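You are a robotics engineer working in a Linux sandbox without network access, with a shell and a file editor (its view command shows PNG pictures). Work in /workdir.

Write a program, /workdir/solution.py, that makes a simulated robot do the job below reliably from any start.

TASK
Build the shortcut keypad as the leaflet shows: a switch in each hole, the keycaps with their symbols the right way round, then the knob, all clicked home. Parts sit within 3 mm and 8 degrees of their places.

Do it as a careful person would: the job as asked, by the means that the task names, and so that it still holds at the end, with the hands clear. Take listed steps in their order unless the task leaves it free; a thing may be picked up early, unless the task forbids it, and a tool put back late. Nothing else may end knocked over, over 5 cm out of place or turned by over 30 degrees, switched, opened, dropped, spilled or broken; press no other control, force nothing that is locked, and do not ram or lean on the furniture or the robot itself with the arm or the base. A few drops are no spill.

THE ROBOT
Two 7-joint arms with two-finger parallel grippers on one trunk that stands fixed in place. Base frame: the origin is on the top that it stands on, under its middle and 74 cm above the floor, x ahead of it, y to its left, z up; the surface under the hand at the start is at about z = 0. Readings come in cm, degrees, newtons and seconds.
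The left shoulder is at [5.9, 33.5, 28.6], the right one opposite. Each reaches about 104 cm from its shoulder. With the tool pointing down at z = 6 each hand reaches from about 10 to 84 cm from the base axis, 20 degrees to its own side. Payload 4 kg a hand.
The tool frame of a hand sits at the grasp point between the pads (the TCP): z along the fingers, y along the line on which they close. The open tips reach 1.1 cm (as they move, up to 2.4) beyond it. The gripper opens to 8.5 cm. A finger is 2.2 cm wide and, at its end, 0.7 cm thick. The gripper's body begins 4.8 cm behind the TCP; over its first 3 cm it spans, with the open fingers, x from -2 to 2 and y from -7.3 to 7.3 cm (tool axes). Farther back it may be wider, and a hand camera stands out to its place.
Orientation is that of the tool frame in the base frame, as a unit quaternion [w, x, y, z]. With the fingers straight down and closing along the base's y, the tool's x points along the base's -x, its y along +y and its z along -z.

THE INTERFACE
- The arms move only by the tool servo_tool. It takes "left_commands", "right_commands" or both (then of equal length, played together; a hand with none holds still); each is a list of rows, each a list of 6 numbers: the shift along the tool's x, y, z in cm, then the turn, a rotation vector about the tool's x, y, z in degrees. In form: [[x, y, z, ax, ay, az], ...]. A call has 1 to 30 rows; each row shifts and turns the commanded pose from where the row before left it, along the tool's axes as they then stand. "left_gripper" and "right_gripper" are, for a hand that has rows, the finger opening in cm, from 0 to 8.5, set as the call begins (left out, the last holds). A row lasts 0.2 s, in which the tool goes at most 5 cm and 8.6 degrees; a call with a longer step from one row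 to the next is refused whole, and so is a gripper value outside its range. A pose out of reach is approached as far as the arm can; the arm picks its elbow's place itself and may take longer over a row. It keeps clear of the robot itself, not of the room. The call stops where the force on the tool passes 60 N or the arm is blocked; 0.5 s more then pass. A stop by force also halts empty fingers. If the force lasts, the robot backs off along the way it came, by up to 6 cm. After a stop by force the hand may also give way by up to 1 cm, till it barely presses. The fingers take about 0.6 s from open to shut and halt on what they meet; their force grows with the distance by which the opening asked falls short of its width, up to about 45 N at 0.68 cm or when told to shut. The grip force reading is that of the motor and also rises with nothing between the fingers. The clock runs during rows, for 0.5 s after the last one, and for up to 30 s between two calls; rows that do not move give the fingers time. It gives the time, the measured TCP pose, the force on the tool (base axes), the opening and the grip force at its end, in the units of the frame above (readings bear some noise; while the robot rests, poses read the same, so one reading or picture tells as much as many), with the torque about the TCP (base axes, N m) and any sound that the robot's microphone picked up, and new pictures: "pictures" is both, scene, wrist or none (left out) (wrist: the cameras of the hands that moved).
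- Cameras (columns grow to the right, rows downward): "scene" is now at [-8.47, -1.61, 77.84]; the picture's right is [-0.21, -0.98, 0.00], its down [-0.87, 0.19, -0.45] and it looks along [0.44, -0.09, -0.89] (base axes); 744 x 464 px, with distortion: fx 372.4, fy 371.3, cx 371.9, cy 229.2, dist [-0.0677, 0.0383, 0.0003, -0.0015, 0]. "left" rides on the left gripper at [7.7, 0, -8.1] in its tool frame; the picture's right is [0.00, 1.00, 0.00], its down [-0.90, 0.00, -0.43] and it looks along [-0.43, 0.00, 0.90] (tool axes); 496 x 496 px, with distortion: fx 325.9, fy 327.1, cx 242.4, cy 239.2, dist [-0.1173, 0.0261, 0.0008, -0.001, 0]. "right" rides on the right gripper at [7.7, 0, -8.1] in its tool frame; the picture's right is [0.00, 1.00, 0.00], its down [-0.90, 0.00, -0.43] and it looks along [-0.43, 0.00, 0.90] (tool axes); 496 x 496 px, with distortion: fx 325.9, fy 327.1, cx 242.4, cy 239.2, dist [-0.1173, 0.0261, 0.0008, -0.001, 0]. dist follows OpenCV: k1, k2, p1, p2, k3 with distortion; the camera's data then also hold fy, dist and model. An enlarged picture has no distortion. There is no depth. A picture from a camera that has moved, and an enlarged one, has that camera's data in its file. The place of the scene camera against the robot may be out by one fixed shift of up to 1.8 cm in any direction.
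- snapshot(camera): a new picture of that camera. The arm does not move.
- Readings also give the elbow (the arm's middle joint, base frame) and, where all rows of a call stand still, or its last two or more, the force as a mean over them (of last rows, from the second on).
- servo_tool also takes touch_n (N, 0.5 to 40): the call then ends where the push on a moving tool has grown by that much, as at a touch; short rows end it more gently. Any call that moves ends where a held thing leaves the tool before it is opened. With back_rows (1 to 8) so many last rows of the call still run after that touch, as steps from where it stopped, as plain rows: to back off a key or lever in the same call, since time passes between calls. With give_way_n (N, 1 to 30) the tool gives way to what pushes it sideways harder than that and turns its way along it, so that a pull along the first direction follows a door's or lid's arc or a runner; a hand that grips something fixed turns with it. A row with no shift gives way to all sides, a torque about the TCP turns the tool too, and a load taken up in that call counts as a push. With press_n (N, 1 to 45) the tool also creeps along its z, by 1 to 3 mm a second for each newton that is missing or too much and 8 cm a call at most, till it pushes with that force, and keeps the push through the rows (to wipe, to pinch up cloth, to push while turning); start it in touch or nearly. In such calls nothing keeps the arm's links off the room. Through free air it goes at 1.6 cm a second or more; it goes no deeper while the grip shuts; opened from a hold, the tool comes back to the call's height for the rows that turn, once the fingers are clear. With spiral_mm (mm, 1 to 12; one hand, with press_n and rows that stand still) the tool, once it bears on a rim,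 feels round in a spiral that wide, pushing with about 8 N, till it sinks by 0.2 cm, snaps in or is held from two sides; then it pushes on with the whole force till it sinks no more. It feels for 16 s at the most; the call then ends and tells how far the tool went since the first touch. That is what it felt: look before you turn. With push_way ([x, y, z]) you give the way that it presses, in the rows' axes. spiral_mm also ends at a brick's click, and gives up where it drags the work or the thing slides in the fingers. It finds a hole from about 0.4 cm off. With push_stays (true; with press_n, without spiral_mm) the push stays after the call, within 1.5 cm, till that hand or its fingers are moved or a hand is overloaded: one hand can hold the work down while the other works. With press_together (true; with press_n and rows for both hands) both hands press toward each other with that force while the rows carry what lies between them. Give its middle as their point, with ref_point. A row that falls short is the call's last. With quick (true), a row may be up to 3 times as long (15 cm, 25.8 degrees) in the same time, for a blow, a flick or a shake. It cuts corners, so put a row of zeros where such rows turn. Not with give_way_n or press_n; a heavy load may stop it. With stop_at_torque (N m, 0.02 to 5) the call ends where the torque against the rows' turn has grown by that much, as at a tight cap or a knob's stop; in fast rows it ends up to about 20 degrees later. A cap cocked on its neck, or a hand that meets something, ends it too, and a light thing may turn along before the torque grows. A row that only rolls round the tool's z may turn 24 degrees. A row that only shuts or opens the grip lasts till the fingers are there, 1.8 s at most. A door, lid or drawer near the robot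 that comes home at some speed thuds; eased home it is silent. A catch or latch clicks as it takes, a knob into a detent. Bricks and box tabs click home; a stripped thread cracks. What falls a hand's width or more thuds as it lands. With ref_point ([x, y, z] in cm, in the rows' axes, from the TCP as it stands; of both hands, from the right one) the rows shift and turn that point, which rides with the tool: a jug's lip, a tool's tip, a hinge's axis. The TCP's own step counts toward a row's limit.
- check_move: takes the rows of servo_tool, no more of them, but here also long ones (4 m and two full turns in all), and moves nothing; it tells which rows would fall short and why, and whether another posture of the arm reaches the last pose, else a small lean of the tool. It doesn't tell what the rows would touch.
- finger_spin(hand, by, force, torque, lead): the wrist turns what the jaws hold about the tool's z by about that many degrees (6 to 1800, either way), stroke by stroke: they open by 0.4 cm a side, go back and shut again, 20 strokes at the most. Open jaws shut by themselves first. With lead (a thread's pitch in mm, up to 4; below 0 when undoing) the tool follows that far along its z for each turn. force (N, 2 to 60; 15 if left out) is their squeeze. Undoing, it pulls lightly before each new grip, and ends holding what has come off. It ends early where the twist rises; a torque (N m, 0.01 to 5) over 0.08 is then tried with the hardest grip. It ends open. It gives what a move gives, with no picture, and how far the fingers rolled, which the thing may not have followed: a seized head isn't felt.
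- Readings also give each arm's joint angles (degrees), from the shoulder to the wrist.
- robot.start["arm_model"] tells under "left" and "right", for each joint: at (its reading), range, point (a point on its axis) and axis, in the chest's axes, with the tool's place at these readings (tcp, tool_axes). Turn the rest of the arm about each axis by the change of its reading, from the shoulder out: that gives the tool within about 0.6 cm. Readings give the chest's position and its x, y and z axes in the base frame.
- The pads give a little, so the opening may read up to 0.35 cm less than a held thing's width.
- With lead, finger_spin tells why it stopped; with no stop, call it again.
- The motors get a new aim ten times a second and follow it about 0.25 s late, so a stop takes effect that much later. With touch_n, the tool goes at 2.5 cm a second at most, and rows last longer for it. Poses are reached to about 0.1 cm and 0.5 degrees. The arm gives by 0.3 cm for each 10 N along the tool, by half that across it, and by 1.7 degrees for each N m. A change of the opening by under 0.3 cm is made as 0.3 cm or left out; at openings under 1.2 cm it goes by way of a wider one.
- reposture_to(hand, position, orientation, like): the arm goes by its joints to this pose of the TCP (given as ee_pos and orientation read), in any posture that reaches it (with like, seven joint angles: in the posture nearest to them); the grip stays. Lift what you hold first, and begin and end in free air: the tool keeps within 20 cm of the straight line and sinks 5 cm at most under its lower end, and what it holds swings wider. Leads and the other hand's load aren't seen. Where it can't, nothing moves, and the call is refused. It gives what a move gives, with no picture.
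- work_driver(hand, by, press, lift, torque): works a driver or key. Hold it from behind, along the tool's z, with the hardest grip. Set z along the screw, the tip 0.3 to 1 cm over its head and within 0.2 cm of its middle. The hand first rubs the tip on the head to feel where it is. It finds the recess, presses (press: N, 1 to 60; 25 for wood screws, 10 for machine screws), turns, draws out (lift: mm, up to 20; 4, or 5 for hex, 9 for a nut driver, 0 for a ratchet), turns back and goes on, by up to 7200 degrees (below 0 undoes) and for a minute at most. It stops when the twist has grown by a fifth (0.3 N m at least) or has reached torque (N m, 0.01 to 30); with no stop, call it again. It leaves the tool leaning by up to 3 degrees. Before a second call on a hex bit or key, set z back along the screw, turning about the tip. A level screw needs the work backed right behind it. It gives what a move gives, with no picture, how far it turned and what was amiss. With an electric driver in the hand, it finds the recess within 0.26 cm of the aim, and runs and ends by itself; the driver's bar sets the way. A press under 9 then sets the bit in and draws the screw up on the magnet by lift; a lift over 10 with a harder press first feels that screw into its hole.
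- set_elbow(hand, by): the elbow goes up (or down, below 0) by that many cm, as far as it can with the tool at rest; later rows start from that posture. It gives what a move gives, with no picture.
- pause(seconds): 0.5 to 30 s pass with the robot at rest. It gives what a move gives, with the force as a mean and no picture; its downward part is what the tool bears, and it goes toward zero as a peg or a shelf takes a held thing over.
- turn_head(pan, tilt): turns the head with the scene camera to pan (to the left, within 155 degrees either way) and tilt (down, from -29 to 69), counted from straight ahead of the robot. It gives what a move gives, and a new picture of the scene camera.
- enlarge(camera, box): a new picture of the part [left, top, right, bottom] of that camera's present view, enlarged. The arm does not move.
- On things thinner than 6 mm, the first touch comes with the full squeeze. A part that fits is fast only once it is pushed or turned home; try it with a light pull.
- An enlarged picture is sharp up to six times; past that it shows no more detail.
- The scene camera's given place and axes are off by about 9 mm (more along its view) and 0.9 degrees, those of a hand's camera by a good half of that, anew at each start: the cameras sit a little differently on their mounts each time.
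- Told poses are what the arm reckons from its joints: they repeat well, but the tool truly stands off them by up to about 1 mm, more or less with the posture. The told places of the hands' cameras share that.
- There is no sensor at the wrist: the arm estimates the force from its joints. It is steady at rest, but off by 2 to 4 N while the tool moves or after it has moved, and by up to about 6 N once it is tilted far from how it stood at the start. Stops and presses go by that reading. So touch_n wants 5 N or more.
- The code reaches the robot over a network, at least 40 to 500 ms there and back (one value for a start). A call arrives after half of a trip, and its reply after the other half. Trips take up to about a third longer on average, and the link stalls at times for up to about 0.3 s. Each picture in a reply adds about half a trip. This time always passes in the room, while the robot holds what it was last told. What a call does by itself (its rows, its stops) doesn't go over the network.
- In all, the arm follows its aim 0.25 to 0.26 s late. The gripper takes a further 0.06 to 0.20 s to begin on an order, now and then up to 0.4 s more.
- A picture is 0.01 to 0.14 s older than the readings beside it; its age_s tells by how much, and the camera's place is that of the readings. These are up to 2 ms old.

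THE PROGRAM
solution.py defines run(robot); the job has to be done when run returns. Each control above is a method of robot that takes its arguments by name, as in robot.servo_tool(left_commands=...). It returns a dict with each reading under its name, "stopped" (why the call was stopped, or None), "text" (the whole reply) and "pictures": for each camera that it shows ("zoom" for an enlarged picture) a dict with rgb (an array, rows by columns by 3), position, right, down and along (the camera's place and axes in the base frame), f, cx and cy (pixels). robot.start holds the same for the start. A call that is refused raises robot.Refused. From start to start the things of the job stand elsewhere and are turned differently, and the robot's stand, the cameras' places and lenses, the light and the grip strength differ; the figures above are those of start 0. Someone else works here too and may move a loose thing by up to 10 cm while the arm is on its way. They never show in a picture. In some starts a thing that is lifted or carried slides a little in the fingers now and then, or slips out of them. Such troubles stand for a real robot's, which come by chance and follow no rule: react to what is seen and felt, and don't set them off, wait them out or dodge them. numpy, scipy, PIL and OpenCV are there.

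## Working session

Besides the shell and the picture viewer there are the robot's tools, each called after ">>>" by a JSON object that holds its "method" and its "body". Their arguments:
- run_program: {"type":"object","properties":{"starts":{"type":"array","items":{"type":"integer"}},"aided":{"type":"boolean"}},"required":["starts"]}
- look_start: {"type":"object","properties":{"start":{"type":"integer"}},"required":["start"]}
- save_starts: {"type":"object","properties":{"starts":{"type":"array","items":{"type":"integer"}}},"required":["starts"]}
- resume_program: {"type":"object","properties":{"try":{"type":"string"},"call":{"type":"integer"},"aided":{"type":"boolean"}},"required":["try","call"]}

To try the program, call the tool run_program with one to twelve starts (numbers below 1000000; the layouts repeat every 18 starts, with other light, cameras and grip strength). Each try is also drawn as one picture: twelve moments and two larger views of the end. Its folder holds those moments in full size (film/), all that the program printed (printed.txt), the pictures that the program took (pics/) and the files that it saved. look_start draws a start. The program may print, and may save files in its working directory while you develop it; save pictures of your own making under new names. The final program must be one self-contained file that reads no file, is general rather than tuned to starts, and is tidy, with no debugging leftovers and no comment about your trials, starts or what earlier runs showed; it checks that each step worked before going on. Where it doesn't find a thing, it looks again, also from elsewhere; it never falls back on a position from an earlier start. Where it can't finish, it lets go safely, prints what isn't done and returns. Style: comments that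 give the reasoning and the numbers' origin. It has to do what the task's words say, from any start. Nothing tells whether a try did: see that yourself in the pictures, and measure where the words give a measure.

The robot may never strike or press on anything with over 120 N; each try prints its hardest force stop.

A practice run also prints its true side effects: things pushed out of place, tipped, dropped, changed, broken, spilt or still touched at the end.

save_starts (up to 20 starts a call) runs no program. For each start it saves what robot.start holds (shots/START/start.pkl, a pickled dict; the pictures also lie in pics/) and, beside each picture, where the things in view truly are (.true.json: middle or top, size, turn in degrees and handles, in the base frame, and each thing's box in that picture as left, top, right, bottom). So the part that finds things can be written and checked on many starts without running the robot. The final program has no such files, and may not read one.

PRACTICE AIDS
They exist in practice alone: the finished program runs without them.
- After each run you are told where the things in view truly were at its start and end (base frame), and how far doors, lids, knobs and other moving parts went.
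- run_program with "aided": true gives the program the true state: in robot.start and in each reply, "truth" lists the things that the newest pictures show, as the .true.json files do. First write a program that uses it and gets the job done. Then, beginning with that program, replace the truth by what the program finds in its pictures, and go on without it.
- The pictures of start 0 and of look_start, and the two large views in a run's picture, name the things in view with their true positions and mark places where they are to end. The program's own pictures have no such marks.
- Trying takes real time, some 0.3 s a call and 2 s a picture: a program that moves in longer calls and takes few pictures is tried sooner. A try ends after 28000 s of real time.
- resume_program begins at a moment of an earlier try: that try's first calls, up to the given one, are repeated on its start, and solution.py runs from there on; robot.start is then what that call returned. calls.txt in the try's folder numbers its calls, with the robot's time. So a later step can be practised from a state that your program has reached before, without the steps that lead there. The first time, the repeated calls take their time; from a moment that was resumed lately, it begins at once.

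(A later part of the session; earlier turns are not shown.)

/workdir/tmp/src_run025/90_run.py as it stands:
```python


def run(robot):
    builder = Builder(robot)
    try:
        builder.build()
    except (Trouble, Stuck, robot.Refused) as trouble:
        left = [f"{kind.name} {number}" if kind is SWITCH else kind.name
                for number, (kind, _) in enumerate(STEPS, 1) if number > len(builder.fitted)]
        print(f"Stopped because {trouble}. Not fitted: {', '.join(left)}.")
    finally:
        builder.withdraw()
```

View /workdir/tmp/m2.png

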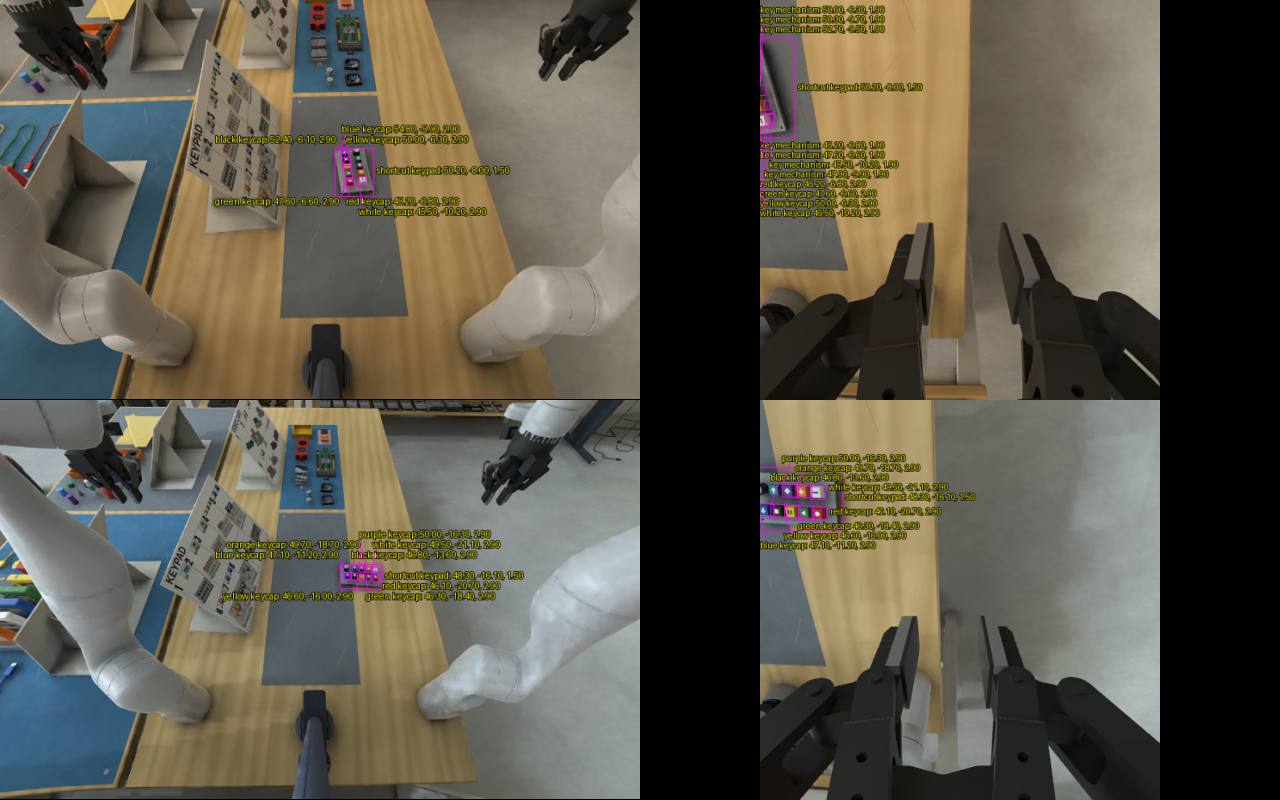

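```bash
cd /workdir && cat src/10_head.py src/40_arm.py
```

```text
"""Builds the shortcut keypad: nine switches, then nine keycaps, then the knob.

All things are known by their shape, so one small ray caster serves to recognise them, to
fit their edges to a picture and to keep the hands clear of them. The scene camera finds
things roughly; each hand's camera is calibrated on the keypad, and then measures every part
before it is gripped, and the held part and the keypad together before the two are joined.

Lengths are in cm, angles in degrees, forces in N. A pose is a 4 x 4 matrix, in the base frame
unless its name says otherwise.
"""
import contextlib
import copy
import functools
import itertools
from dataclasses import dataclass

import cv2
import numpy as np
from scipy.optimize import least_squares, minimize
from scipy.spatial.transform import Rotation


# ------------------------------------------------------------------------------------ poses

def frame(position=(0, 0, 0), yaw=0.0, pitch=0.0, roll=0.0):
    """A pose that is turned about z by yaw, then about its own x by roll and y by pitch."""
    cz, cx, cy = np.cos(np.radians([yaw, roll, pitch]))
    sz, sx, sy = np.sin(np.radians([yaw, roll, pitch]))
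    pose = np.eye(4)
    pose[:3, :3] = [[cz * cy - sz * sx * sy, -sz * cx, cz * sy + sz * sx * cy],
                    [sz * cy + cz * sx * sy, cz * cx, sz * sy - cz * sx * cy],
                    [-cx * sy, sx, cx * cy]]
    pose[:3, 3] = position
    return pose


def angles_of(pose):
    """The yaw, pitch and roll that frame() takes."""
    return np.degrees([np.arctan2(-pose[0, 1], pose[1, 1]), np.arctan2(-pose[2, 0], pose[2, 2]),
                       np.arcsin(np.clip(pose[2, 1], -1, 1))])


def yaw_of(pose):
    return angles_of(pose)[0]


def nudge(change):
    """The pose for six numbers: x, y, z, yaw, pitch, roll."""
    return frame(change[:3], *change[3:6])


def shifted(pose, shift):
    return frame(shift) @ pose


def raised(pose, by):
    return shifted(pose, (0, 0, by))


def inverse(pose):
    back = np.eye(4)
    back[:3, :3] = pose[:3, :3].T
    back[:3, 3] = -pose[:3, :3].T @ pose[:3, 3]
    return back


def apply(pose, points):
    return np.asarray(points, float) @ pose[:3, :3].T + pose[:3, 3]


def unit(vectors):
    return vectors / (np.linalg.norm(vectors, axis=-1, keepdims=True) + 1e-12)


def wrap(angle, period=360.0):
    return (angle + period / 2) % period - period / 2


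def apart(one, other):
    """The distance of two poses, as seen from above."""
    return float(np.linalg.norm(one[:2, 3] - other[:2, 3]))


def turn_between(one, other):
    """The rotation vector, in the axes of one, that turns it into the other."""
    return Rotation.from_matrix(one[:3, :3].T @ other[:3, :3]).as_rotvec(degrees=True)


def tilt_of(pose):
    return float(np.degrees(np.arccos(np.clip(pose[2, 2], -1, 1))))


# ------------------------------------------------------------------------------------- arms

class Trouble(Exception):
    """A move or a check did not go as planned."""


class Stuck(Exception):
    """The job cannot go on."""


# What is worth another go. The numerical errors are those of a fit to a useless picture.
MISHAPS = (Trouble, ValueError, np.linalg.LinAlgError, cv2.error)
STILL = [0.0] * 6
# Lengths from the arm model: shoulder to elbow, elbow to wrist, wrist to TCP.
UPPER_ARM, FOREARM, HAND = 42.0, 31.4, 31.0


def tool_pose(position, yaw, tilt=0.0):
    """Fingers down; a tilt swings them toward the side of the camera."""
    return frame(position, yaw, 180 + tilt)


def glide(start, goal, step, bend):
    """Poses from one station to another, at most step cm and bend degrees apart.

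    A station is the six numbers of nudge(). Its yaw is not wrapped, so it tells which way round
    the wrist has to turn.
    """
    change = goal - start
    count = int(max(np.linalg.norm(change[:3]) / step, np.linalg.norm(change[3:]) / bend)) + 1
    return [nudge(start + change * share) for share in np.linspace(0, 1, count + 1)]


def rows_along(poses):
    return [np.r_[apply(inverse(one), other[:3, 3]), turn_between(one, other)].tolist()
            for one, other in zip(poses, poses[1:])]


class Arm:
    """One arm with its hand and camera. Its heights count from the bench once it has felt it."""

    def __init__(self, robot, name):
        self.robot, self.name = robot, name
        self.readings = dict(robot.start)
        model = robot.start["arm_model"][name]
        self.shoulder = np.add(model["point"][1], robot.start["chest position"])
        self.last_joint_sense = np.sign(np.dot(model["axis"][6], -np.array(model["tool_axes"][2])))
        forearm = np.subtract(model["point"][5], model["point"][3])
        self.forearm_sense = np.sign(np.dot(model["axis"][4], forearm))
        self.camera = Camera(robot, name)
        self.asked = self.gap   # the opening that the fingers were last told
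        self.load = None        # the kind of part in the fingers, and its pose in the tool frame
        self.clicked = False    # whether a click has been heard since this was last reset
        # The camera rides on the hand, so its first picture shows where a held part will be.
        self.guide = View(robot.start["pictures"][name], self.camera)
        self.held_in_guide = apply(self.pose, (0, 0, 2))
        self.tcp_in_camera = apply(inverse(self.guide.told), self.pose[:3, 3])

    def reading(self, name):
        return self.readings[f"{self.name}_{name}"]

    @property
    def pose(self):
        pose = raised(frame(self.reading("ee_pos")), -self.camera.zero)
        pose[:3, :3] = Rotation.from_quat(np.roll(self.reading("orientation"), -1)).as_matrix()
        return pose

    @property
    def gap(self):
        return self.reading("finger_gap")

    @property
    def holding(self):
        """Empty fingers reach the opening that they were told; a part keeps them from it."""
        return self.gap > self.asked + 0.15

    def view(self, enlarged=False):
        """A view from the hand's camera; enlarged, it shows what is between the fingertips."""
        self.readings.update(self.robot.pause(seconds=0.5))     # the arm settles after a move
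        view = (self.camera.close_up(self.guide, self.held_in_guide, 2.6) if enlarged
                else self.camera.view())
        # The told places of camera and tool differ by a shift of about 0.1 cm that does not turn
        # with the hand, so the camera's place is reckoned from the tool's.
        view.told[:3, 3] = self.pose[:3, 3] - view.told[:3, :3] @ self.tcp_in_camera
        view = view.remounted(self.camera.mount)
        view.blockers = [(finger_shape(self.gap), self.pose)]
        if self.load and not enlarged:
            view.blockers.append((self.load[0].shape, self.pose @ self.load[1]))
        return view

    def bearing(self, pose):
        """The direction from the shoulder to the wrist, as seen from above."""
        x, y, _ = apply(pose, (0, 0, -HAND)) - self.shoulder
        return float(np.degrees(np.arctan2(y, x)))

    def station(self, pose, yaw_near=None):
        """With the elbow up, the last joint is mid-range when the camera is on the side away
        from the shoulder; the yaw is counted within half a turn of that."""
        if yaw_near is None:
            yaw_near = self.bearing(pose) + 180
        middle = np.array([yaw_near, 180, 0])
        return np.r_[pose[:3, 3], middle + wrap(angles_of(pose) - middle)]

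    def here(self):
        """The present station, with the yaw wound as the last joint is."""
        pose, last_joint = self.pose, self.reading("joint angles")[6]
        return self.station(pose, self.bearing(pose) + 180 + self.last_joint_sense * last_joint)

    def elbow_for(self, pose):
        """The highest place of the elbow for that pose of the tool."""
        span = apply(pose, (0, 0, -HAND)) - self.shoulder
        length, along = np.linalg.norm(span), unit(span)
        foot = min((UPPER_ARM ** 2 - FOREARM ** 2 + length ** 2) / (2 * length), UPPER_ARM)
        upward = unit(np.array([0, 0, 1]) - along * along[2])
        return self.shoulder + foot * along + np.sqrt(UPPER_ARM ** 2 - foot ** 2) * upward

    def strain(self, pose):
        """A cost that grows toward the ends of the arm's reach and of the last joint's range,
        and toward the robot's mast and shoulders."""
        wrist = apply(pose, (0, 0, -HAND))
        span = np.linalg.norm(wrist - self.shoulder)
        wound = abs(wrap(yaw_of(pose) - self.bearing(pose) - 180))
        if not 25.5 < span < UPPER_ARM + FOREARM - 0.8 or wound > 172:
            return np.inf
        return (15 * max(span - 67, 30 - span, 0) + 4 * max(wound - 135, 0)
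                + 20 * max(18 - wrist[0], 0))

    def check(self, way):
        """What the robot says to going from here through all these stations."""
        poses = [self.pose]
        for start, goal in zip([self.here(), *way], way):
            poses += glide(start, goal, 40, 90)[1:]
        try:
            text = self.robot.check_move(**{self.name + "_commands": rows_along(poses)})["text"]
        except self.robot.Refused:
            note("check refused", len(poses))  #dbg
            return "The way is so long that rows would fall short."
        if "fall short" in text: note("   check", self.name, np.round(way).astype(int)[:, :5].tolist(), text[28:170].replace("\n", " "), level=2)  #dbg
        return text

    def servo(self, rows, gap=None, **options):
        options[self.name + "_commands"] = rows
        if gap is not None:
            self.asked = options[self.name + "_gripper"] = float(gap)
        try:
            reply = self.robot.servo_tool(**options)
        except self.robot.Refused as refusal:
            raise Trouble(f"the {self.name} arm refused a move: {refusal}") from refusal
        self.readings.update(reply)
        self.clicked |= any(sound in str(reply.get("heard")) for sound in ("snap", "click"))
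        if reply.get("heard"): note("   heard", reply.get("heard"))  #dbg
        if reply["stopped"] and "touch_n" not in options: note("   STOP", reply["stopped"], self.pose)  #dbg
        if "left the tool" in str(reply["stopped"]):
            raise Trouble(f"the part has slipped out of the {self.name} hand")
        return reply

    def move(self, goal, gap=None):
        """Goes straight to a station through free air; rows are kept under 5 cm and 8.6 degrees."""
        for _ in range(4):
            rows = rows_along(glide(self.here(), goal, 4.5, 8))
            stopped = self.servo(rows[:29] + [STILL], gap)["stopped"]
            if stopped:
                raise Trouble(f"the {self.name} arm was stopped: {stopped}")
            miss = self.here() - goal
            if np.linalg.norm(miss[:3]) < 0.4 and np.abs(miss[3:]).max() < 2:
                return
            if len(rows) < 30: note("   move missed by", miss.round(2), self.reading("force"))  #dbg
            if np.linalg.norm(self.reading("force")) > 15:
                break
        raise Trouble(f"the {self.name} arm does not reach its goal")

    def move_near(self, pose, gap=None):
        """Goes straight to a pose close by, turning the short way."""
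        self.move(self.station(pose, self.here()[3]), gap)

    def follow(self, way, gap=None):
        """Turning or tilting the hand swings the elbow out and down, toward whatever stands
        beside the bench. So that is done in legs, and the elbow is raised after each."""
        for goal in way:
            start = self.here()
            legs = int((np.abs(goal - start)[3:5] / (70, 20)).max()) + 1
            for station in np.linspace(start, goal, legs + 1)[1:]:
                self.move(station, gap)
                elbow = self.reading("elbow")
                sunk = self.elbow_for(self.pose)[2] - elbow[2]
                if abs(elbow[1]) > 48: note("   wide elbow", elbow, round(float(sunk), 1))  #dbg
                if sunk > (2 if abs(elbow[1]) > 45 else 4):
                    self.readings.update(self.robot.set_elbow(hand=self.name, by=float(sunk - 0.5)))
                    note("   elbow", round(float(sunk), 1), round(float(self.elbow_for(self.pose)[2] - self.reading("elbow")[2]), 1), (self.here() - station).round(2), level=2)  #dbg

    @property
    def wrist_is_flipped(self):
        """When a tilt has brought the hand in line with the forearm, the wrist can come back bent
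        the other way, with the forearm rolled by half a turn to the end of its range."""
        return abs(self.reading("joint angles")[4]) > 100

    def swing(self, axis, angle):
        """Turns the hand about an axis through the wrist; 4 degrees a row are 2.2 cm at the TCP."""
        start, wrist = self.pose, frame(apply(self.pose, (0, 0, -HAND)))
        poses = []
        for share in np.linspace(0, 1, int(abs(angle) / 4) + 2):
            turn = np.eye(4)
            turn[:3, :3] = Rotation.from_rotvec(unit(axis) * angle * share, degrees=True).as_matrix()
            poses.append(wrist @ turn @ inverse(wrist) @ start)
        rows = rows_along(poses)
        for done in range(0, len(rows), 30):
            if self.servo(rows[done:done + 30])["stopped"]:
                raise Trouble(f"the {self.name} wrist was stopped")
        note("   swung", self.pose, self.reading("joint angles"), self.reading("elbow"))  #dbg

    def unflip_wrist(self):
        """Bends the wrist through straight, rolls the forearm back and lets the hand down again."""
        def forearm():
            return apply(self.pose, (0, 0, -HAND)) - self.reading("elbow")

        try:
            self.swing(np.cross(self.pose[:3, 2], forearm()), 30 - self.reading("joint angles")[5])
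            self.swing(forearm(), -self.forearm_sense * self.reading("joint angles")[4])
        finally:
            self.swing(np.cross(self.pose[:3, 2], (0, 0, -1)), 180 - tilt_of(self.pose))

    def settle(self, pose, within):
        """Mends a small error sideways. The joints stick and then overshoot by about 0.05 cm,
        so each move takes only a little over half of it."""
        for _ in range(5):
            miss = (self.pose - pose)[:2, 3]
            note("   settle", (self.pose - pose)[:3, 3].round(2), turn_between(pose, self.pose).round(1), level=2)  #dbg
            if np.linalg.norm(miss) < within:
                return
            self.shift((*(-0.55 * miss), 0))

    def shift(self, by):
        self.servo([[*(np.asarray(by) @ self.pose[:3, :3]).tolist(), 0.0, 0.0, 0.0], STILL])

    def creep(self, way, force, briskly=0.0, slowly=0.0):
        """Goes that way, so many cm briskly and then slowly, till the push has grown by the force;
        gives whether it has.

        A stop takes 0.25 s and the arm gives by 0.3 cm for each 10 N, so the push goes on to grow
        by 20 N at 0.45 cm a row, and by 4 N at 0.1 cm a row.
        """
        rows, way = [], np.asarray(way) @ self.pose[:3, :3]
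        for length, step in ((briskly, 0.45), (slowly, 0.1)):
            count = int(np.ceil(length / step))
            rows += [[*(length / count * way).tolist(), 0.0, 0.0, 0.0] for _ in range(count)]
        for done in range(0, len(rows), 30):
            stopped = self.servo(rows[done:done + 30], touch_n=force)["stopped"]
            note("   sink", force, round(float(self.pose[2, 3]), 2), self.reading("force"), str(stopped)[:70], level=2)  #dbg
            if stopped:
                return True
        return False

    def sink(self, force, briskly=0.0, slowly=0.0):
        return self.creep((0, 0, -1), force, briskly, slowly)

    def feel_round(self):
        """Slides the held part over a rim in a spiral, till it drops in."""
        self.servo([STILL] * 3, press_n=8, spiral_mm=4, push_way=(-self.pose[2, :3]).tolist())

    def set_gap(self, gap):
        if self.servo([STILL] * 3, gap)["stopped"]:
            raise Trouble(f"the {self.name} fingers were stopped")

    def squeeze(self, width):
        """Grips with about 20 N. Told to go only a little past the part's width, the fingers slow
        down before they meet it and cannot shoot it away."""
        self.set_gap(width - 0.33)
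```

```bash
cd /workdir && cat src/60_build.py src/90_run.py | cut -c1-220
```

```text
# --------------------------------------------------------------------------------- building

# A part that has entered rests on its catch, 0.15 cm short of home; one that bears on a rim
# is at least 0.35 cm short.
ENTERED = 0.26


@dataclass(eq=False)
class Plan:
    """One carry: home to the keypad, or to a free spot from where the part can be gripped better."""
    arm: Arm
    part: Part
    grip: np.ndarray        # the tool's pose as it grips
    release: np.ndarray     # and as it lets go
    cost: float
    home: bool = False
    pinch: float = 0.0      # the width of a part that is taken as it lies, not by its flat sides

    @property
    def opening(self):
        return round(self.pinch + 0.6, 1) if self.pinch else self.part.kind.width + 1.0

    @property
    def lookout(self):
        """From 6 cm behind the grip, the part is mid-picture and clear of the fingertips."""
        swung = tilt_of(self.part.pose) > 10 and not self.pinch
        over = grip_pose(self.part, yaw_of(self.grip), 0) if swung else self.grip
        return over @ frame((0, 0, -6))


def tips_at(place, tilt):
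    """The tool's pose with its fingertips at the place. Tilted tips reach 0.55 cm past it, so
    that their low corner gets a hold on the foot of what stands there."""
    past = np.clip(tilt / 36, -0.55, 0.55)
    return tool_pose(np.subtract(place, (past, 0, 0)), 0, tilt) @ frame((0, 0, -fingertip(0)))


def grip_pose(part, yaw, tilt):
    """Tilted fingers, 2.2 cm wide, keep their low corner 0.12 cm over the bench."""
    height = part.kind.grip if tilt == 0 else 0.12 + 1.1 * abs(np.sin(np.radians(tilt)))
    foot = frame((*part.middle[:2], lowest(part.kind.shape, part.pose)), yaw)
    return foot @ tips_at((0, 0, height), tilt)


def grips(part, tilts=(0,)):
    """Grips with the pads flat on two sides, each with the tool's tilt for setting the part down.

    A part that has tipped over is swung back by up to 90 degrees. At a tilt of -40 the camera
    is still 1.5 cm over the bench.
    """
    lean = tilt_of(part.pose)
    yaws = yaw_of(part.pose) + np.arange(0, 360, 90 if part.kind.symmetry <= 4 else 30)
    if lean < 10:
        return [(grip_pose(part, yaw, tilt), tilt) for yaw in yaws for tilt in tilts]
    if lean < 165:
        yaws = [np.degrees(np.arctan2(part.pose[1, 2], part.pose[0, 2]))]
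    other = min(lean, 90) - 40
    return [(grip_pose(part, yaw + turn, tilt), last)
            for yaw in yaws for turn, tilt, last in ((0, other, -40), (180, -40, other))]


def set_down_pose(kind, held, spot, yaw, tilt):
    """The tool's pose, at that yaw and tilt, with which the held part rests on the spot."""
    tool = tool_pose((0, 0, 0), yaw, tilt)
    middle = apply(tool @ held, (0, 0, kind.height / 2))
    return shifted(tool, (*(spot - middle[:2]), -lowest(kind.shape, tool @ held)))


class Builder(Workplace):
    """Takes the parts to the keypad one by one."""

    def __init__(self, robot):
        super().__init__(robot)
        self.astray = False     # whether a part has left the bench and may be on the keypad

    # Planning. Costs count like cm of travel: a detour is cheap beside a close shave.

    def awkwardness(self, arm, pose, part):
        """A cost for having the open hand at that pose; infinite if it would touch something."""
        gap = part.kind.width + 1.0
        cost = arm.strain(pose) + arm.strain(raised(pose, 6)) / 2
        if cost == np.inf:
            return cost
        headroom = self.headroom(arm, [pose, raised(pose, 6)], gap)
        points = apply(pose, hand_points(gap))
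        points = points[points[:, 2] < 4.5]
        near = [other for other in self.loose if other is not part and apart(other.pose, pose) < 14]
        room = room_between(points, [(KEYPAD_BLOCK, self.keypad)]
                            + [(other.kind.shape, other.pose) for other in near if other.kind])
        # An unknown thing may be no more than a mark on the mat.
        doubt = room_between(points, [(UNKNOWN_THING, other.pose)
                                      for other in near if not other.kind])
        if headroom < 0 or room < -0.1:
            return np.inf
        return cost + 40 * max(3 - headroom, 0) + 400 * max(0.5 - room, 0) + 150 * (doubt < 0)

    def plans_home(self, arm, part, place):
        """Between the keys there is room only for fingers that close across the rows."""
        kind = part.kind
        for grip, _ in grips(part) if tilt_of(part.pose) < 10 else []:
            cost = self.awkwardness(arm, grip, part)
            for turn in (0, 180) if cost < np.inf else ():
                tips = (*place, kind.seat + kind.grip + fingertip(0))
                release = self.keypad @ tool_pose(tips, turn)
                askew = wrap(yaw_of(part.pose) - yaw_of(grip) + turn, 360 / kind.symmetry)
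                if abs(askew) < 1 and self.headroom(arm, [release], kind.width + 1.0) > 0:
                    swing = abs(arm.station(release)[3] - arm.station(grip)[3])
                    total = cost + arm.strain(release) + swing / 2
                    yield Plan(arm, part, grip, release, total, home=True)

    def plans_aside(self, arm, part, place):
        """For a part that lies too far, too near, hemmed in or tipped over."""
        return self.relays(arm, part, place, [
            (grip, tilt, self.awkwardness(arm, grip, part) + 4 * abs(tilt), 0.0)
            for grip, tilt in grips(part, (0, 12, -12, 24, -24, 33, -33, 40, -40, 48))])

    def plans_to_pinch(self, arm, part, place, tilts=(0,)):
        """For a part that lies on or against something: the tips go as deep as there is room."""
        outline = apply(part.pose, edge_points(part.kind.shape, 0.3, ends=True)[0])
        around = [(BENCH, np.eye(4)), (keypad_shape(self.fitted), self.keypad)] + [
            (other.kind.shape, other.pose) for other in self.loose
            if other.kind and 1 < apart(other.pose, part.pose) < 8]
        heights = np.arange(max(part.middle[2] - 0.6, 0.15), outline[:, 2].max() - 0.4, 0.15)
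        pinches = []
        for yaw, tilt in itertools.product(range(0, 360, 15), tilts):
            across = apply(inverse(frame(part.middle, yaw)), outline)[:, 1]
            width = across.max() - across.min()
            points = np.vstack([hand_points(round(width + change, 1)) for change in (0.6, -0.3)])
            points = points[points[:, 2] > -1.5]
            for height, aside in itertools.product(heights, (0, -0.6, 0.6)):
                tips = tips_at((aside, (across.max() + across.min()) / 2, height), tilt)
                grip = frame((*part.middle[:2], 0), yaw) @ tips
                if arm.strain(grip) == np.inf or self.headroom(arm, [grip], 3.0) < 0:
                    break
                if room_between(apply(grip, points), around) > 0.06:
                    # The narrowest way is the one with the pads flat on the part.
                    shallow = max(height - part.middle[2] + 0.3, 0)
                    poor = 600 * width + 400 * shallow + 100 * abs(aside)
                    pinches.append((grip, tilt, poor + arm.strain(grip), width))
                    break
        return self.relays(arm, part, place, pinches)

    def plans_to_reach(self, arm, part, place):
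        """For a part that upright fingers cannot reach, nor tilted ones square to its sides."""
        return self.plans_to_pinch(arm, part, place, (20, -20, 35, -35))

    def relays(self, arm, part, place, ways):
        """Plans that put the part down elsewhere, for ways to take it: (grip, tilt, cost, pinch)."""
        spots = self.free_spots(part) or [part.middle[:2]]
        onward = {}
        for grip, tilt, cost, pinch in ways:
            if cost == np.inf:
                continue
            held = inverse(grip) @ part.pose
            for (index, spot), turn in itertools.product(enumerate(spots), range(0, 360, 90)):
                release = set_down_pose(part.kind, held, spot, yaw_of(self.keypad) + turn, tilt)
                after = Part(part.kind, release @ held, part.score)
                period = 360 // (part.kind.symmetry if tilt_of(after.pose) < 45 else 1)
                key = index, round((yaw_of(after.pose) - yaw_of(self.keypad)) % period / 15)
                if key not in onward:
                    onward[key] = self.cost_from(after, part, place)
                swing = abs(arm.station(release)[3] - arm.station(grip)[3])
                if onward[key] < np.inf:
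                    total = cost + onward[key] + self.awkwardness(arm, release, part) + swing / 2
                    yield Plan(arm, part, grip, release, total, pinch=pinch)

    def cost_from(self, after, part, place):
        """What the next grip would cost once the part had been let go like that."""
        if tilt_of(after.pose) > 45:
            return min(self.awkwardness(arm, grip, part)
                       for arm in self.arms for grip, _ in grips(after))
        upright = Part(part.kind, frame((*after.middle[:2], 0), yaw_of(after.pose)), part.score)
        known, self.loose = self.loose, [other for other in self.loose if other is not part]
        costs = [plan.cost for arm in self.arms for plan in self.plans_home(arm, upright, place)]
        self.loose = known
        return min(costs, default=np.inf)

    def free_spots(self, part=None):
        """Up to ten places near the keypad, and apart from each other, with room for the hand."""
        taken = [other.middle[:2] for other in self.loose if other is not part]
        spots = []
        for spot in sorted(self.spots, key=lambda spot: np.linalg.norm(spot - self.keypad[:2, 3])):
            if (all(np.linalg.norm(spot - other) > 4.5 for other in taken + spots)
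                    and room_between([(*spot, 0.5)], [(KEYPAD_BLOCK, self.keypad)]) > 4.5
                    and room_between([(*spot, 0.5)], [(STAND, self.stand)]) > 8):
                spots.append(spot)
        return spots[:10]

    def choose(self, arms, parts, place, planners=None):
        """The cheapest plan that the robot can follow from where it stands, or None."""
        def cost(plan):
            way = plan.arm.station(plan.lookout) - plan.arm.here()
            return (plan.cost + np.linalg.norm(way[:3]) + abs(way[3]) / 4
                    + 100 * (plan.arm is not self.working) + 1000 * max(SURE - plan.part.score, 0))

        def roughly(arm, pose):
            return arm, *np.round(arm.station(pose) / (2, 2, 9, 10, 10, 10))

        for planner in planners or (self.plans_home, self.plans_aside, self.plans_to_pinch,
                                    self.plans_to_reach):
            plans = [plan for arm in arms for part in parts for plan in planner(arm, part, place)]
            barred = set()      # many plans share a pose that the robot cannot get to
            for plan in sorted((plan for plan in plans if plan.cost < np.inf), key=cost):
                arm, gap = plan.arm, plan.opening
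                ends = plan.grip, plan.release
                if len(barred) > 100 or any(roughly(arm, pose) in barred for pose in ends):
                    continue
                lifted, over = (arm.station(raised(pose, CARRY)) for pose in ends)
                down = [lifted, arm.station(plan.grip)]
                carry = next(self.routes(arm, lifted, over, gap), None)
                if carry and self.way_to(arm, plan.lookout, gap,
                                         [*down, lifted, *carry, arm.station(plan.release)]):
                    note("plan", arm.name, plan.part.kind.name, plan.part.pose, "grip", plan.grip, "to", plan.release, "home" if plan.home else "pinch %.2f" % plan.pinch if plan.pinch else "aside", round(plan.cost), "bar
                    return plan
                gets_there = self.way_to(arm, plan.lookout, gap, down)
                barred.add(roughly(arm, plan.release if gets_there else plan.grip))
            note("  no plan by", planner.__name__, len(plans), len(barred))  #dbg
        return None

    # Carrying

    def approach(self, kind, place):
        """Chooses a part, looks at it from close by, and plans again by what is seen there."""
        if not self.known(kind) and not self.search(kind):
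            self.astray, self.clutter = True, []
            raise Trouble(f"the {kind.name} is not to be found")
        plan = self.choose(self.arms, self.known(kind), place)
        if plan is None:
            # At the edge of reach, the scene camera's error of 1 cm can rule out every grip.
            self.look_closer(self.known(kind)[0])
            plan = self.choose(self.arms, self.known(kind), place)
        if plan is None:
            self.clutter += self.known(kind)
            self.loose = [part for part in self.loose if part.kind is not kind]
            raise Trouble(f"there is no way to grip the {kind.name} and take it home")
        arm, expected = plan.arm, plan.part
        self.go(arm, plan.lookout, plan.opening)
        self.loose.remove(expected)
        for tipped in (None, kind) if tilt_of(expected.pose) < 10 else (kind,):
            found = self.take_stock(arm.view(), expected.middle, 11, tipped, expected=True)
            parts = [part for part in found
                     if part.kind is kind and apart(part.pose, expected.pose) < 2.5]
            if parts and parts[0].score > SURE:
                break
        note("  seen", [(p.kind.name[:3], p.middle[:2].round(1).tolist(), round(p.score, 2)) for p in found if p.kind], [p.dbg for p in parts])  #dbg
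        if not parts:
            self.clutter.append(expected)
        plan = self.choose([arm], parts, place)
        if plan is None:
            raise Trouble(f"the {kind.name} does not lie as expected")
        return plan

    def go(self, arm, pose, gap=None):
        if not self.travel(arm, pose, gap):
            raise Trouble(f"the {arm.name} arm finds no way")

    def pick(self, plan):
        """Takes the plan's part and lifts it."""
        arm, part = plan.arm, plan.part
        self.go(arm, raised(plan.grip, CARRY), plan.opening)
        arm.settle(plan.grip, 0.15)
        self.astray |= bool(plan.pinch)
        held = inverse(self.pinch(plan) if plan.pinch else self.grip(plan)) @ part.pose
        note("  gripped", arm.pose, arm.gap, arm.reading("grip_force"), arm.reading("force"))  #dbg
        if not arm.holding:
            raise Trouble(f"the fingers did not get the {part.kind.name}")
        arm.load, self.astray = (part.kind, held), True
        self.loose = [other for other in self.loose if other is not part]
        arm.move_near(raised(arm.pose, CARRY))

    @staticmethod
    def grip(plan):
        """Feels the bench beside the part, to grip at the right height to 0.05 cm. Gives the
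        tool's pose with its height counted from there."""
        arm, kind = plan.arm, plan.part.kind
        clearance = lowest(finger_shape(plan.opening), plan.grip)
        expected = plan.grip[2, 3] - clearance
        arm.sink(7, briskly=arm.pose[2, 3] - expected - 0.6, slowly=1.2)
        bench = arm.pose[2, 3]
        note("  bench", round(float(bench - expected), 2))  #dbg
        if bench - expected > 0.3:
            raise Trouble("the fingers met something on the way down")
        arm.shift((0, 0, clearance))
        if abs(bench + clearance - arm.pose[2, 3]) > 0.06:
            arm.shift((0, 0, 0.55 * (bench + clearance - arm.pose[2, 3])))
        arm.squeeze(kind.width)
        if arm.gap > kind.width + 0.25:
            raise Trouble(f"the {kind.name} is askew between the fingers")
        return raised(arm.pose, expected - bench)

    @staticmethod
    def pinch(plan):
        """Closes by stages, as the part may turn to a narrower side. Gives the tool's pose."""
        arm = plan.arm
        arm.sink(7, briskly=arm.pose[2, 3] - plan.grip[2, 3] - 2.0)
        arm.settle(plan.grip, 0.08)
        if arm.sink(6, slowly=arm.pose[2, 3] - plan.grip[2, 3]):
            arm.shift((0, 0, 0.1))
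        for width in np.arange(plan.pinch, 1.0, -0.3):
            arm.squeeze(width)
            if arm.gap > arm.asked + 0.22:
                break
        return arm.pose

    def measure_held(self, arm):
        """Where the part truly is in the fingers; it may have slid since it was gripped."""
        kind, held = arm.load
        if not arm.holding:
            raise Trouble(f"the {kind.name} has slipped out")
        view = arm.view(enlarged=True)

        def fitted_from(pitch):
            # The pads keep the part in their middle, but it can swing and slide between them.
            swung = frame((0, 0, 2), pitch=pitch) @ frame((0, -held[1, 3], -2)) @ held
            pose = slide_onto_edges(view, kind.shape, arm.pose @ swung, 0.6)
            # The camera's remaining error shifts part and fingers alike.
            aside = (inverse(arm.pose) @ pose)[1, 3]
            view.blockers = [(finger_shape(arm.gap), arm.pose @ frame((0, aside, 0)))]
            return fit_edges(view, kind.shape, pose, (0.3, 0.3, 0.3, 5, 10, 5), (8, 5, 2.5))

        pose, support = fitted_from(0)
        note("  held", (inverse(arm.pose) @ pose)[:3, 3].round(3), angles_of(frame(pitch=180) @ inverse(arm.pose) @ pose).round(1), "moved", (inverse(arm.pose) @ pose - held)[:3, 3].round(2), round(support, 2), arm.gap) 
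        if support < 0.7:
            pose, support = max(map(fitted_from, range(-30, 31, 10)), key=lambda fit: fit[1])
            note("  held, wide", (inverse(arm.pose) @ pose)[:3, 3].round(3), angles_of(frame(pitch=180) @ inverse(arm.pose) @ pose).round(1), round(support, 2))  #dbg
        if support < 0.6:
            raise Trouble(f"the {kind.name} is not to be made out in the fingers")
        arm.load = kind, inverse(arm.pose) @ pose
        return arm.load[1]

    def set_down(self, arm, release):
        """Lowers the part till it or a fingertip touches the bench, and lets go."""
        kind, held = arm.load
        self.go(arm, raised(release, CARRY))
        arm.sink(7, briskly=CARRY - 1.0, slowly=1.6)
        left_there = arm.holding
        middle = apply(arm.pose @ held, (0, 0, kind.height / 2))
        self.let_go(arm)
        self.astray = not left_there
        # It may topple as the fingers open, so it is looked at from straight above.
        self.travel(arm, tool_pose((*middle[:2], 9), yaw_of(arm.pose)))
        self.take_stock(arm.view(), middle, 6, kind, expected=True)

    def put_aside(self, arm):
        """Sets the held part down on the nearest free spot."""
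        kind, held = arm.load
        arm.move_near(raised(arm.pose, max(CARRY + 2.6 - arm.pose[2, 3], 0)))
        spots = sorted(self.free_spots(), key=lambda spot: np.linalg.norm(spot - arm.pose[:2, 3]))
        for spot, turn in itertools.product(spots, (0, 90, -90, 180)):
            yaw, pitch, _ = angles_of(arm.pose)
            release = set_down_pose(kind, held, spot, yaw + turn, pitch - 180)
            if (self.awkwardness(arm, release, Part(kind, None, 0)) < np.inf
                    and self.way_to(arm, raised(release, CARRY), 3.0, [arm.station(release)])):
                return self.set_down(arm, release)
        raise Stuck(f"there is no place to put the {kind.name} down")

    def let_go(self, arm, rise=6.0):
        """Opens by only 0.3 cm a side, as a key may be next to the fingers, and goes up."""
        arm.set_gap(min(max(arm.gap, 1.4) + 0.65, 8.5))
        arm.load = None
        try:
            arm.move_near(raised(arm.pose, rise))
        except Trouble:
            # Next to the mast the arm may not get that high. It is enough to clear the keys.
            if arm.pose[2, 3] - fingertip(0) < CARRY - 0.3:
                raise

    # Joining

    def line_up(self, arm, place):
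        """Measures part and keypad from one posture; gives the tool's pose with the part home."""
        for _ in range(3):
            kind, held = arm.load[0], self.measure_held(arm)
            if self.refit_keypad(arm) is None:
                raise Trouble("the keypad is not where it was")
            on_keypad = inverse(self.keypad) @ arm.pose @ held
            # The fingers close across the rows, and the part is squared up with the keypad.
            yaw = yaw_of(on_keypad) - wrap(yaw_of(inverse(self.keypad) @ arm.pose), 180)
            yaw -= wrap(yaw, 360 / kind.symmetry)
            home = self.keypad @ frame((*place, kind.seat), yaw) @ inverse(held)
            tips = (inverse(held) @ frame((0, 0, fingertip(0))))[:3, 3]
            if (not kind.grip_range[0] < tips[2] < kind.grip_range[1] or tilt_of(home) < 173
                    or np.abs(tips[:2]).max() > 0.6
                    or abs(wrap(yaw_of(inverse(self.keypad) @ home), 180)) > 10):
                raise Trouble(f"the {kind.name} sits badly in the fingers")
            if apart(home, arm.pose) < 1.5 and abs(turn_between(home, arm.pose)[2]) < 15:
                return home
            self.go(arm, raised(home, CARRY - PLATE_HEIGHT - kind.seat))
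        raise Trouble("the keypad does not stay in its place")

    def insert(self, arm, place):
        """Lowers the part into its hole or onto its post as far as the catch, and lets go."""
        kind = arm.load[0]
        lead_in = kind.meets - kind.seat
        arm.clicked = False
        for _ in range(3):
            home = self.line_up(arm, place)

            def proud():
                return arm.pose[2, 3] - home[2, 3]

            arm.move_near(raised(home, proud()))
            if arm.sink(10, briskly=proud() - lead_in - 0.25):
                raise Trouble(f"something is in the way of the {kind.name}")
            arm.settle(home, 0.04)
            note("  hover", (arm.pose - home)[:3, 3].round(2), turn_between(home, arm.pose).round(1))  #dbg
            arm.sink(7, slowly=lead_in + 0.8)
            note("  touch", (arm.pose - home)[:3, 3].round(2), turn_between(home, arm.pose).round(1), arm.reading("force"))  #dbg
            if proud() > ENTERED and not arm.clicked:
                arm.feel_round()
                note("  felt", (arm.pose - home)[:3, 3].round(2), arm.clicked, arm.gap)  #dbg
            if proud() < ENTERED or arm.clicked:
                return self.let_go(arm, 3.2)
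            arm.move_near(raised(arm.pose, 1.2))
        raise Trouble(f"the {kind.name} does not go in")

    def press(self, arm, kind, place):
        """Pushes the part past its catch with the shut fingertips, as the grip alone would slip.
        Gives whether it is home."""
        aimed_at = self.keypad
        top = apply(aimed_at, (*place, kind.seat + kind.height + fingertip(0)))
        top = tool_pose(top, yaw_of(arm.pose))
        arm.move_near(raised(top, arm.pose[2, 3] - top[2, 3]), gap=0.0)
        arm.set_gap(0.0)
        if arm.sink(10, briskly=arm.pose[2, 3] - top[2, 3] - 0.6):
            raise Trouble(f"the {kind.name} stands too high")
        arm.clicked = False
        for force in (22, 32, 40):      # push fits take up to 45 N; no harder than is needed
            if not arm.clicked:
                arm.sink(force, slowly=3.0)
                note("  pressed", force, arm.clicked, (arm.pose - top)[:3, 3].round(2), arm.reading("force"), arm.gap)  #dbg
        proud = arm.pose[2, 3] - top[2, 3]
        arm.move_near(raised(top, 3))
        if arm.clicked:
            return True
        # Silence means that it had clicked as it was put in, if it was this part that was pressed.
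        if not any(self.keypad_views()) or apart(self.keypad, aimed_at) > 0.4:
            raise Trouble("the keypad has moved under the fingers")
        return abs(proud) < ENTERED

    def sits(self, part, place):
        """Whether the part is upright at that place of the keypad, the right way round."""
        pose = inverse(self.keypad) @ part.pose
        return (np.linalg.norm(pose[:2, 3] - place) < 0.25 and pose[2, 3] < part.kind.seat + 0.45
                and tilt_of(pose) < 8 and abs(wrap(yaw_of(pose), 360 / part.kind.symmetry)) < 8)

    def shows_in_place(self, view, kind, place):
        """Whether the view shows such a part sitting at that place."""
        view = copy.copy(view)
        view.blockers = view.blockers + [(keypad_shape(self.fitted), self.keypad)]
        on_its_catch = self.keypad @ frame((*place, kind.seat + 0.1))
        part = refine(view, Part(kind, on_its_catch, 1.0), UPRIGHT)
        note("  home?", kind.name, ((inverse(self.keypad) @ part.pose)[:3, 3] - (*place, kind.seat)).round(2), round(yaw_of(inverse(self.keypad) @ part.pose), 1), part.dbg)  #dbg
        return part.score > 0.7 and self.sits(part, place)

    def sweep(self, stray):
        """Pushes a part that stands in the alley between the rows off an end of the plate.

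        The shut fingertips are 1.5 cm thick. 1.4 cm over the plate, the alley is 1.7 cm wide.
        """
        x, y, _ = apply(inverse(self.keypad), stray.middle)
        ends = (1, -1) if x > 0 else (-1, 1)
        for end, arm, turn in itertools.product(ends if abs(y) < 0.8 else (), self.arms, (0, 180)):
            start, stop = (tool_pose((along, 0, 1.4 + fingertip(0)), turn)
                           for along in (x - 2.8 * end, 6.6 * end))
            over = raised(self.keypad @ start, 3)
            if (self.headroom(arm, [over, self.keypad @ stop], 0.0) > 0 and self.way_to(
                    arm, over, 0.0, [arm.station(self.keypad @ pose) for pose in (start, stop)])):
                self.go(arm, over, 0.0)
                self.refit_keypad(arm)
                arm.settle(self.keypad @ start, 0.04)
                arm.sink(6, briskly=2.2, slowly=0.8)
                arm.creep(end * self.keypad[:3, 0], 10, briskly=apart(start, stop))
                note("  swept", (inverse(self.keypad) @ arm.pose)[:3, 3].round(2), arm.reading("force"))  #dbg
                arm.move_near(raised(arm.pose, 6))
                self.take_stock(arm.view(), arm.pose[:3, 3], 9, stray.kind)
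                return

    def finish(self, kind, place):
        """Looks for the part on the keypad. At its place it is pressed home, which does the
        step; from anywhere else it is taken off."""
        pressed = False
        for arm, view in self.keypad_views():
            in_place = not pressed and self.shows_in_place(view, kind, place)
            stray = None if in_place else find_stray(view, kind, self.keypad, self.fitted, self.loose)
            if in_place or (stray and not pressed and self.sits(stray, place)):
                if self.press(arm, kind, place):
                    return True
                pressed = True
            elif stray:
                note("STRAY", stray.pose, round(stray.score, 2))  #dbg
                self.loose = [other for other in self.loose
                              if np.linalg.norm(other.middle - stray.middle) > 1.5]
                plan = self.choose(self.arms, [stray], place, [self.plans_to_pinch])
                if plan is None:
                    self.sweep(stray)
                else:
                    self.pick(plan)
                    self.set_down(plan.arm, plan.release)
                    return False
        self.astray = False
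        return False

    def fit(self, kind, place):
        """One go at a step; gives whether it is done."""
        if not self.astray:
            self.mend_posture()
            plan = self.approach(kind, place)
            self.pick(plan)
            if plan.home:
                self.go(plan.arm, raised(plan.release, CARRY - PLATE_HEIGHT - kind.seat))
                self.insert(plan.arm, place)
            else:
                self.set_down(plan.arm, plan.release)
        return self.astray and self.finish(kind, place)

    def recover(self, kind):
        """Empties the working hand, and looks at what lies under it."""
        arm = self.working
        if arm is None:
            return
        if arm.load is not None and arm.holding:
            return self.put_aside(arm)
        self.let_go(arm)
        self.take_stock(arm.view(), arm.pose[:3, 3], 12, kind)

    def do_step(self, kind, place):
        """Goes at a step, each time from what is seen anew, till it is done."""
        upset = False
        for _ in range(20):     # a part that has fallen on its head takes four goes
            try:
                if upset:
                    self.recover(kind)
                    upset = False
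                if self.fit(kind, place):
                    self.fitted.append((kind, place))
                    self.astray = False
                    return
            except MISHAPS as mishap:
                note("TROUBLE", _tb.format_exc().strip().splitlines()[-1])  #dbg
                print(f"The {kind.name} needs another go: {mishap}.")
                upset = True
        raise Stuck(f"the {kind.name} could not be fitted")

    def build(self):
        self.prepare()
        for kind, place in STEPS:
            note("=== step", len(self.fitted), kind.name)  #dbg
            self.do_step(kind, place)

    def withdraw(self):
        """Leaves the hands empty and clear, whatever state the job is in."""
        arm = self.working
        if arm is None:
            return
        if arm.load and arm.holding:
            with contextlib.suppress(Stuck, *MISHAPS):
                self.put_aside(arm)
        with contextlib.suppress(Trouble):
            if arm.load and arm.holding:
                arm.sink(7, briskly=arm.pose[2, 3])
            self.let_go(arm)
        with contextlib.suppress(Trouble):
            self.park()


def run(robot):
    builder = Builder(robot)
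    try:
        builder.build()
    except (Stuck, robot.Refused, *MISHAPS) as trouble:
        left = [f"{kind.name} {number}" if kind is SWITCH else kind.name
                for number, (kind, _) in enumerate(STEPS, 1) if number > len(builder.fitted)]
        print(f"Stopped because {trouble}. Not fitted: {', '.join(left)}.")
    finally:
        builder.withdraw()
```

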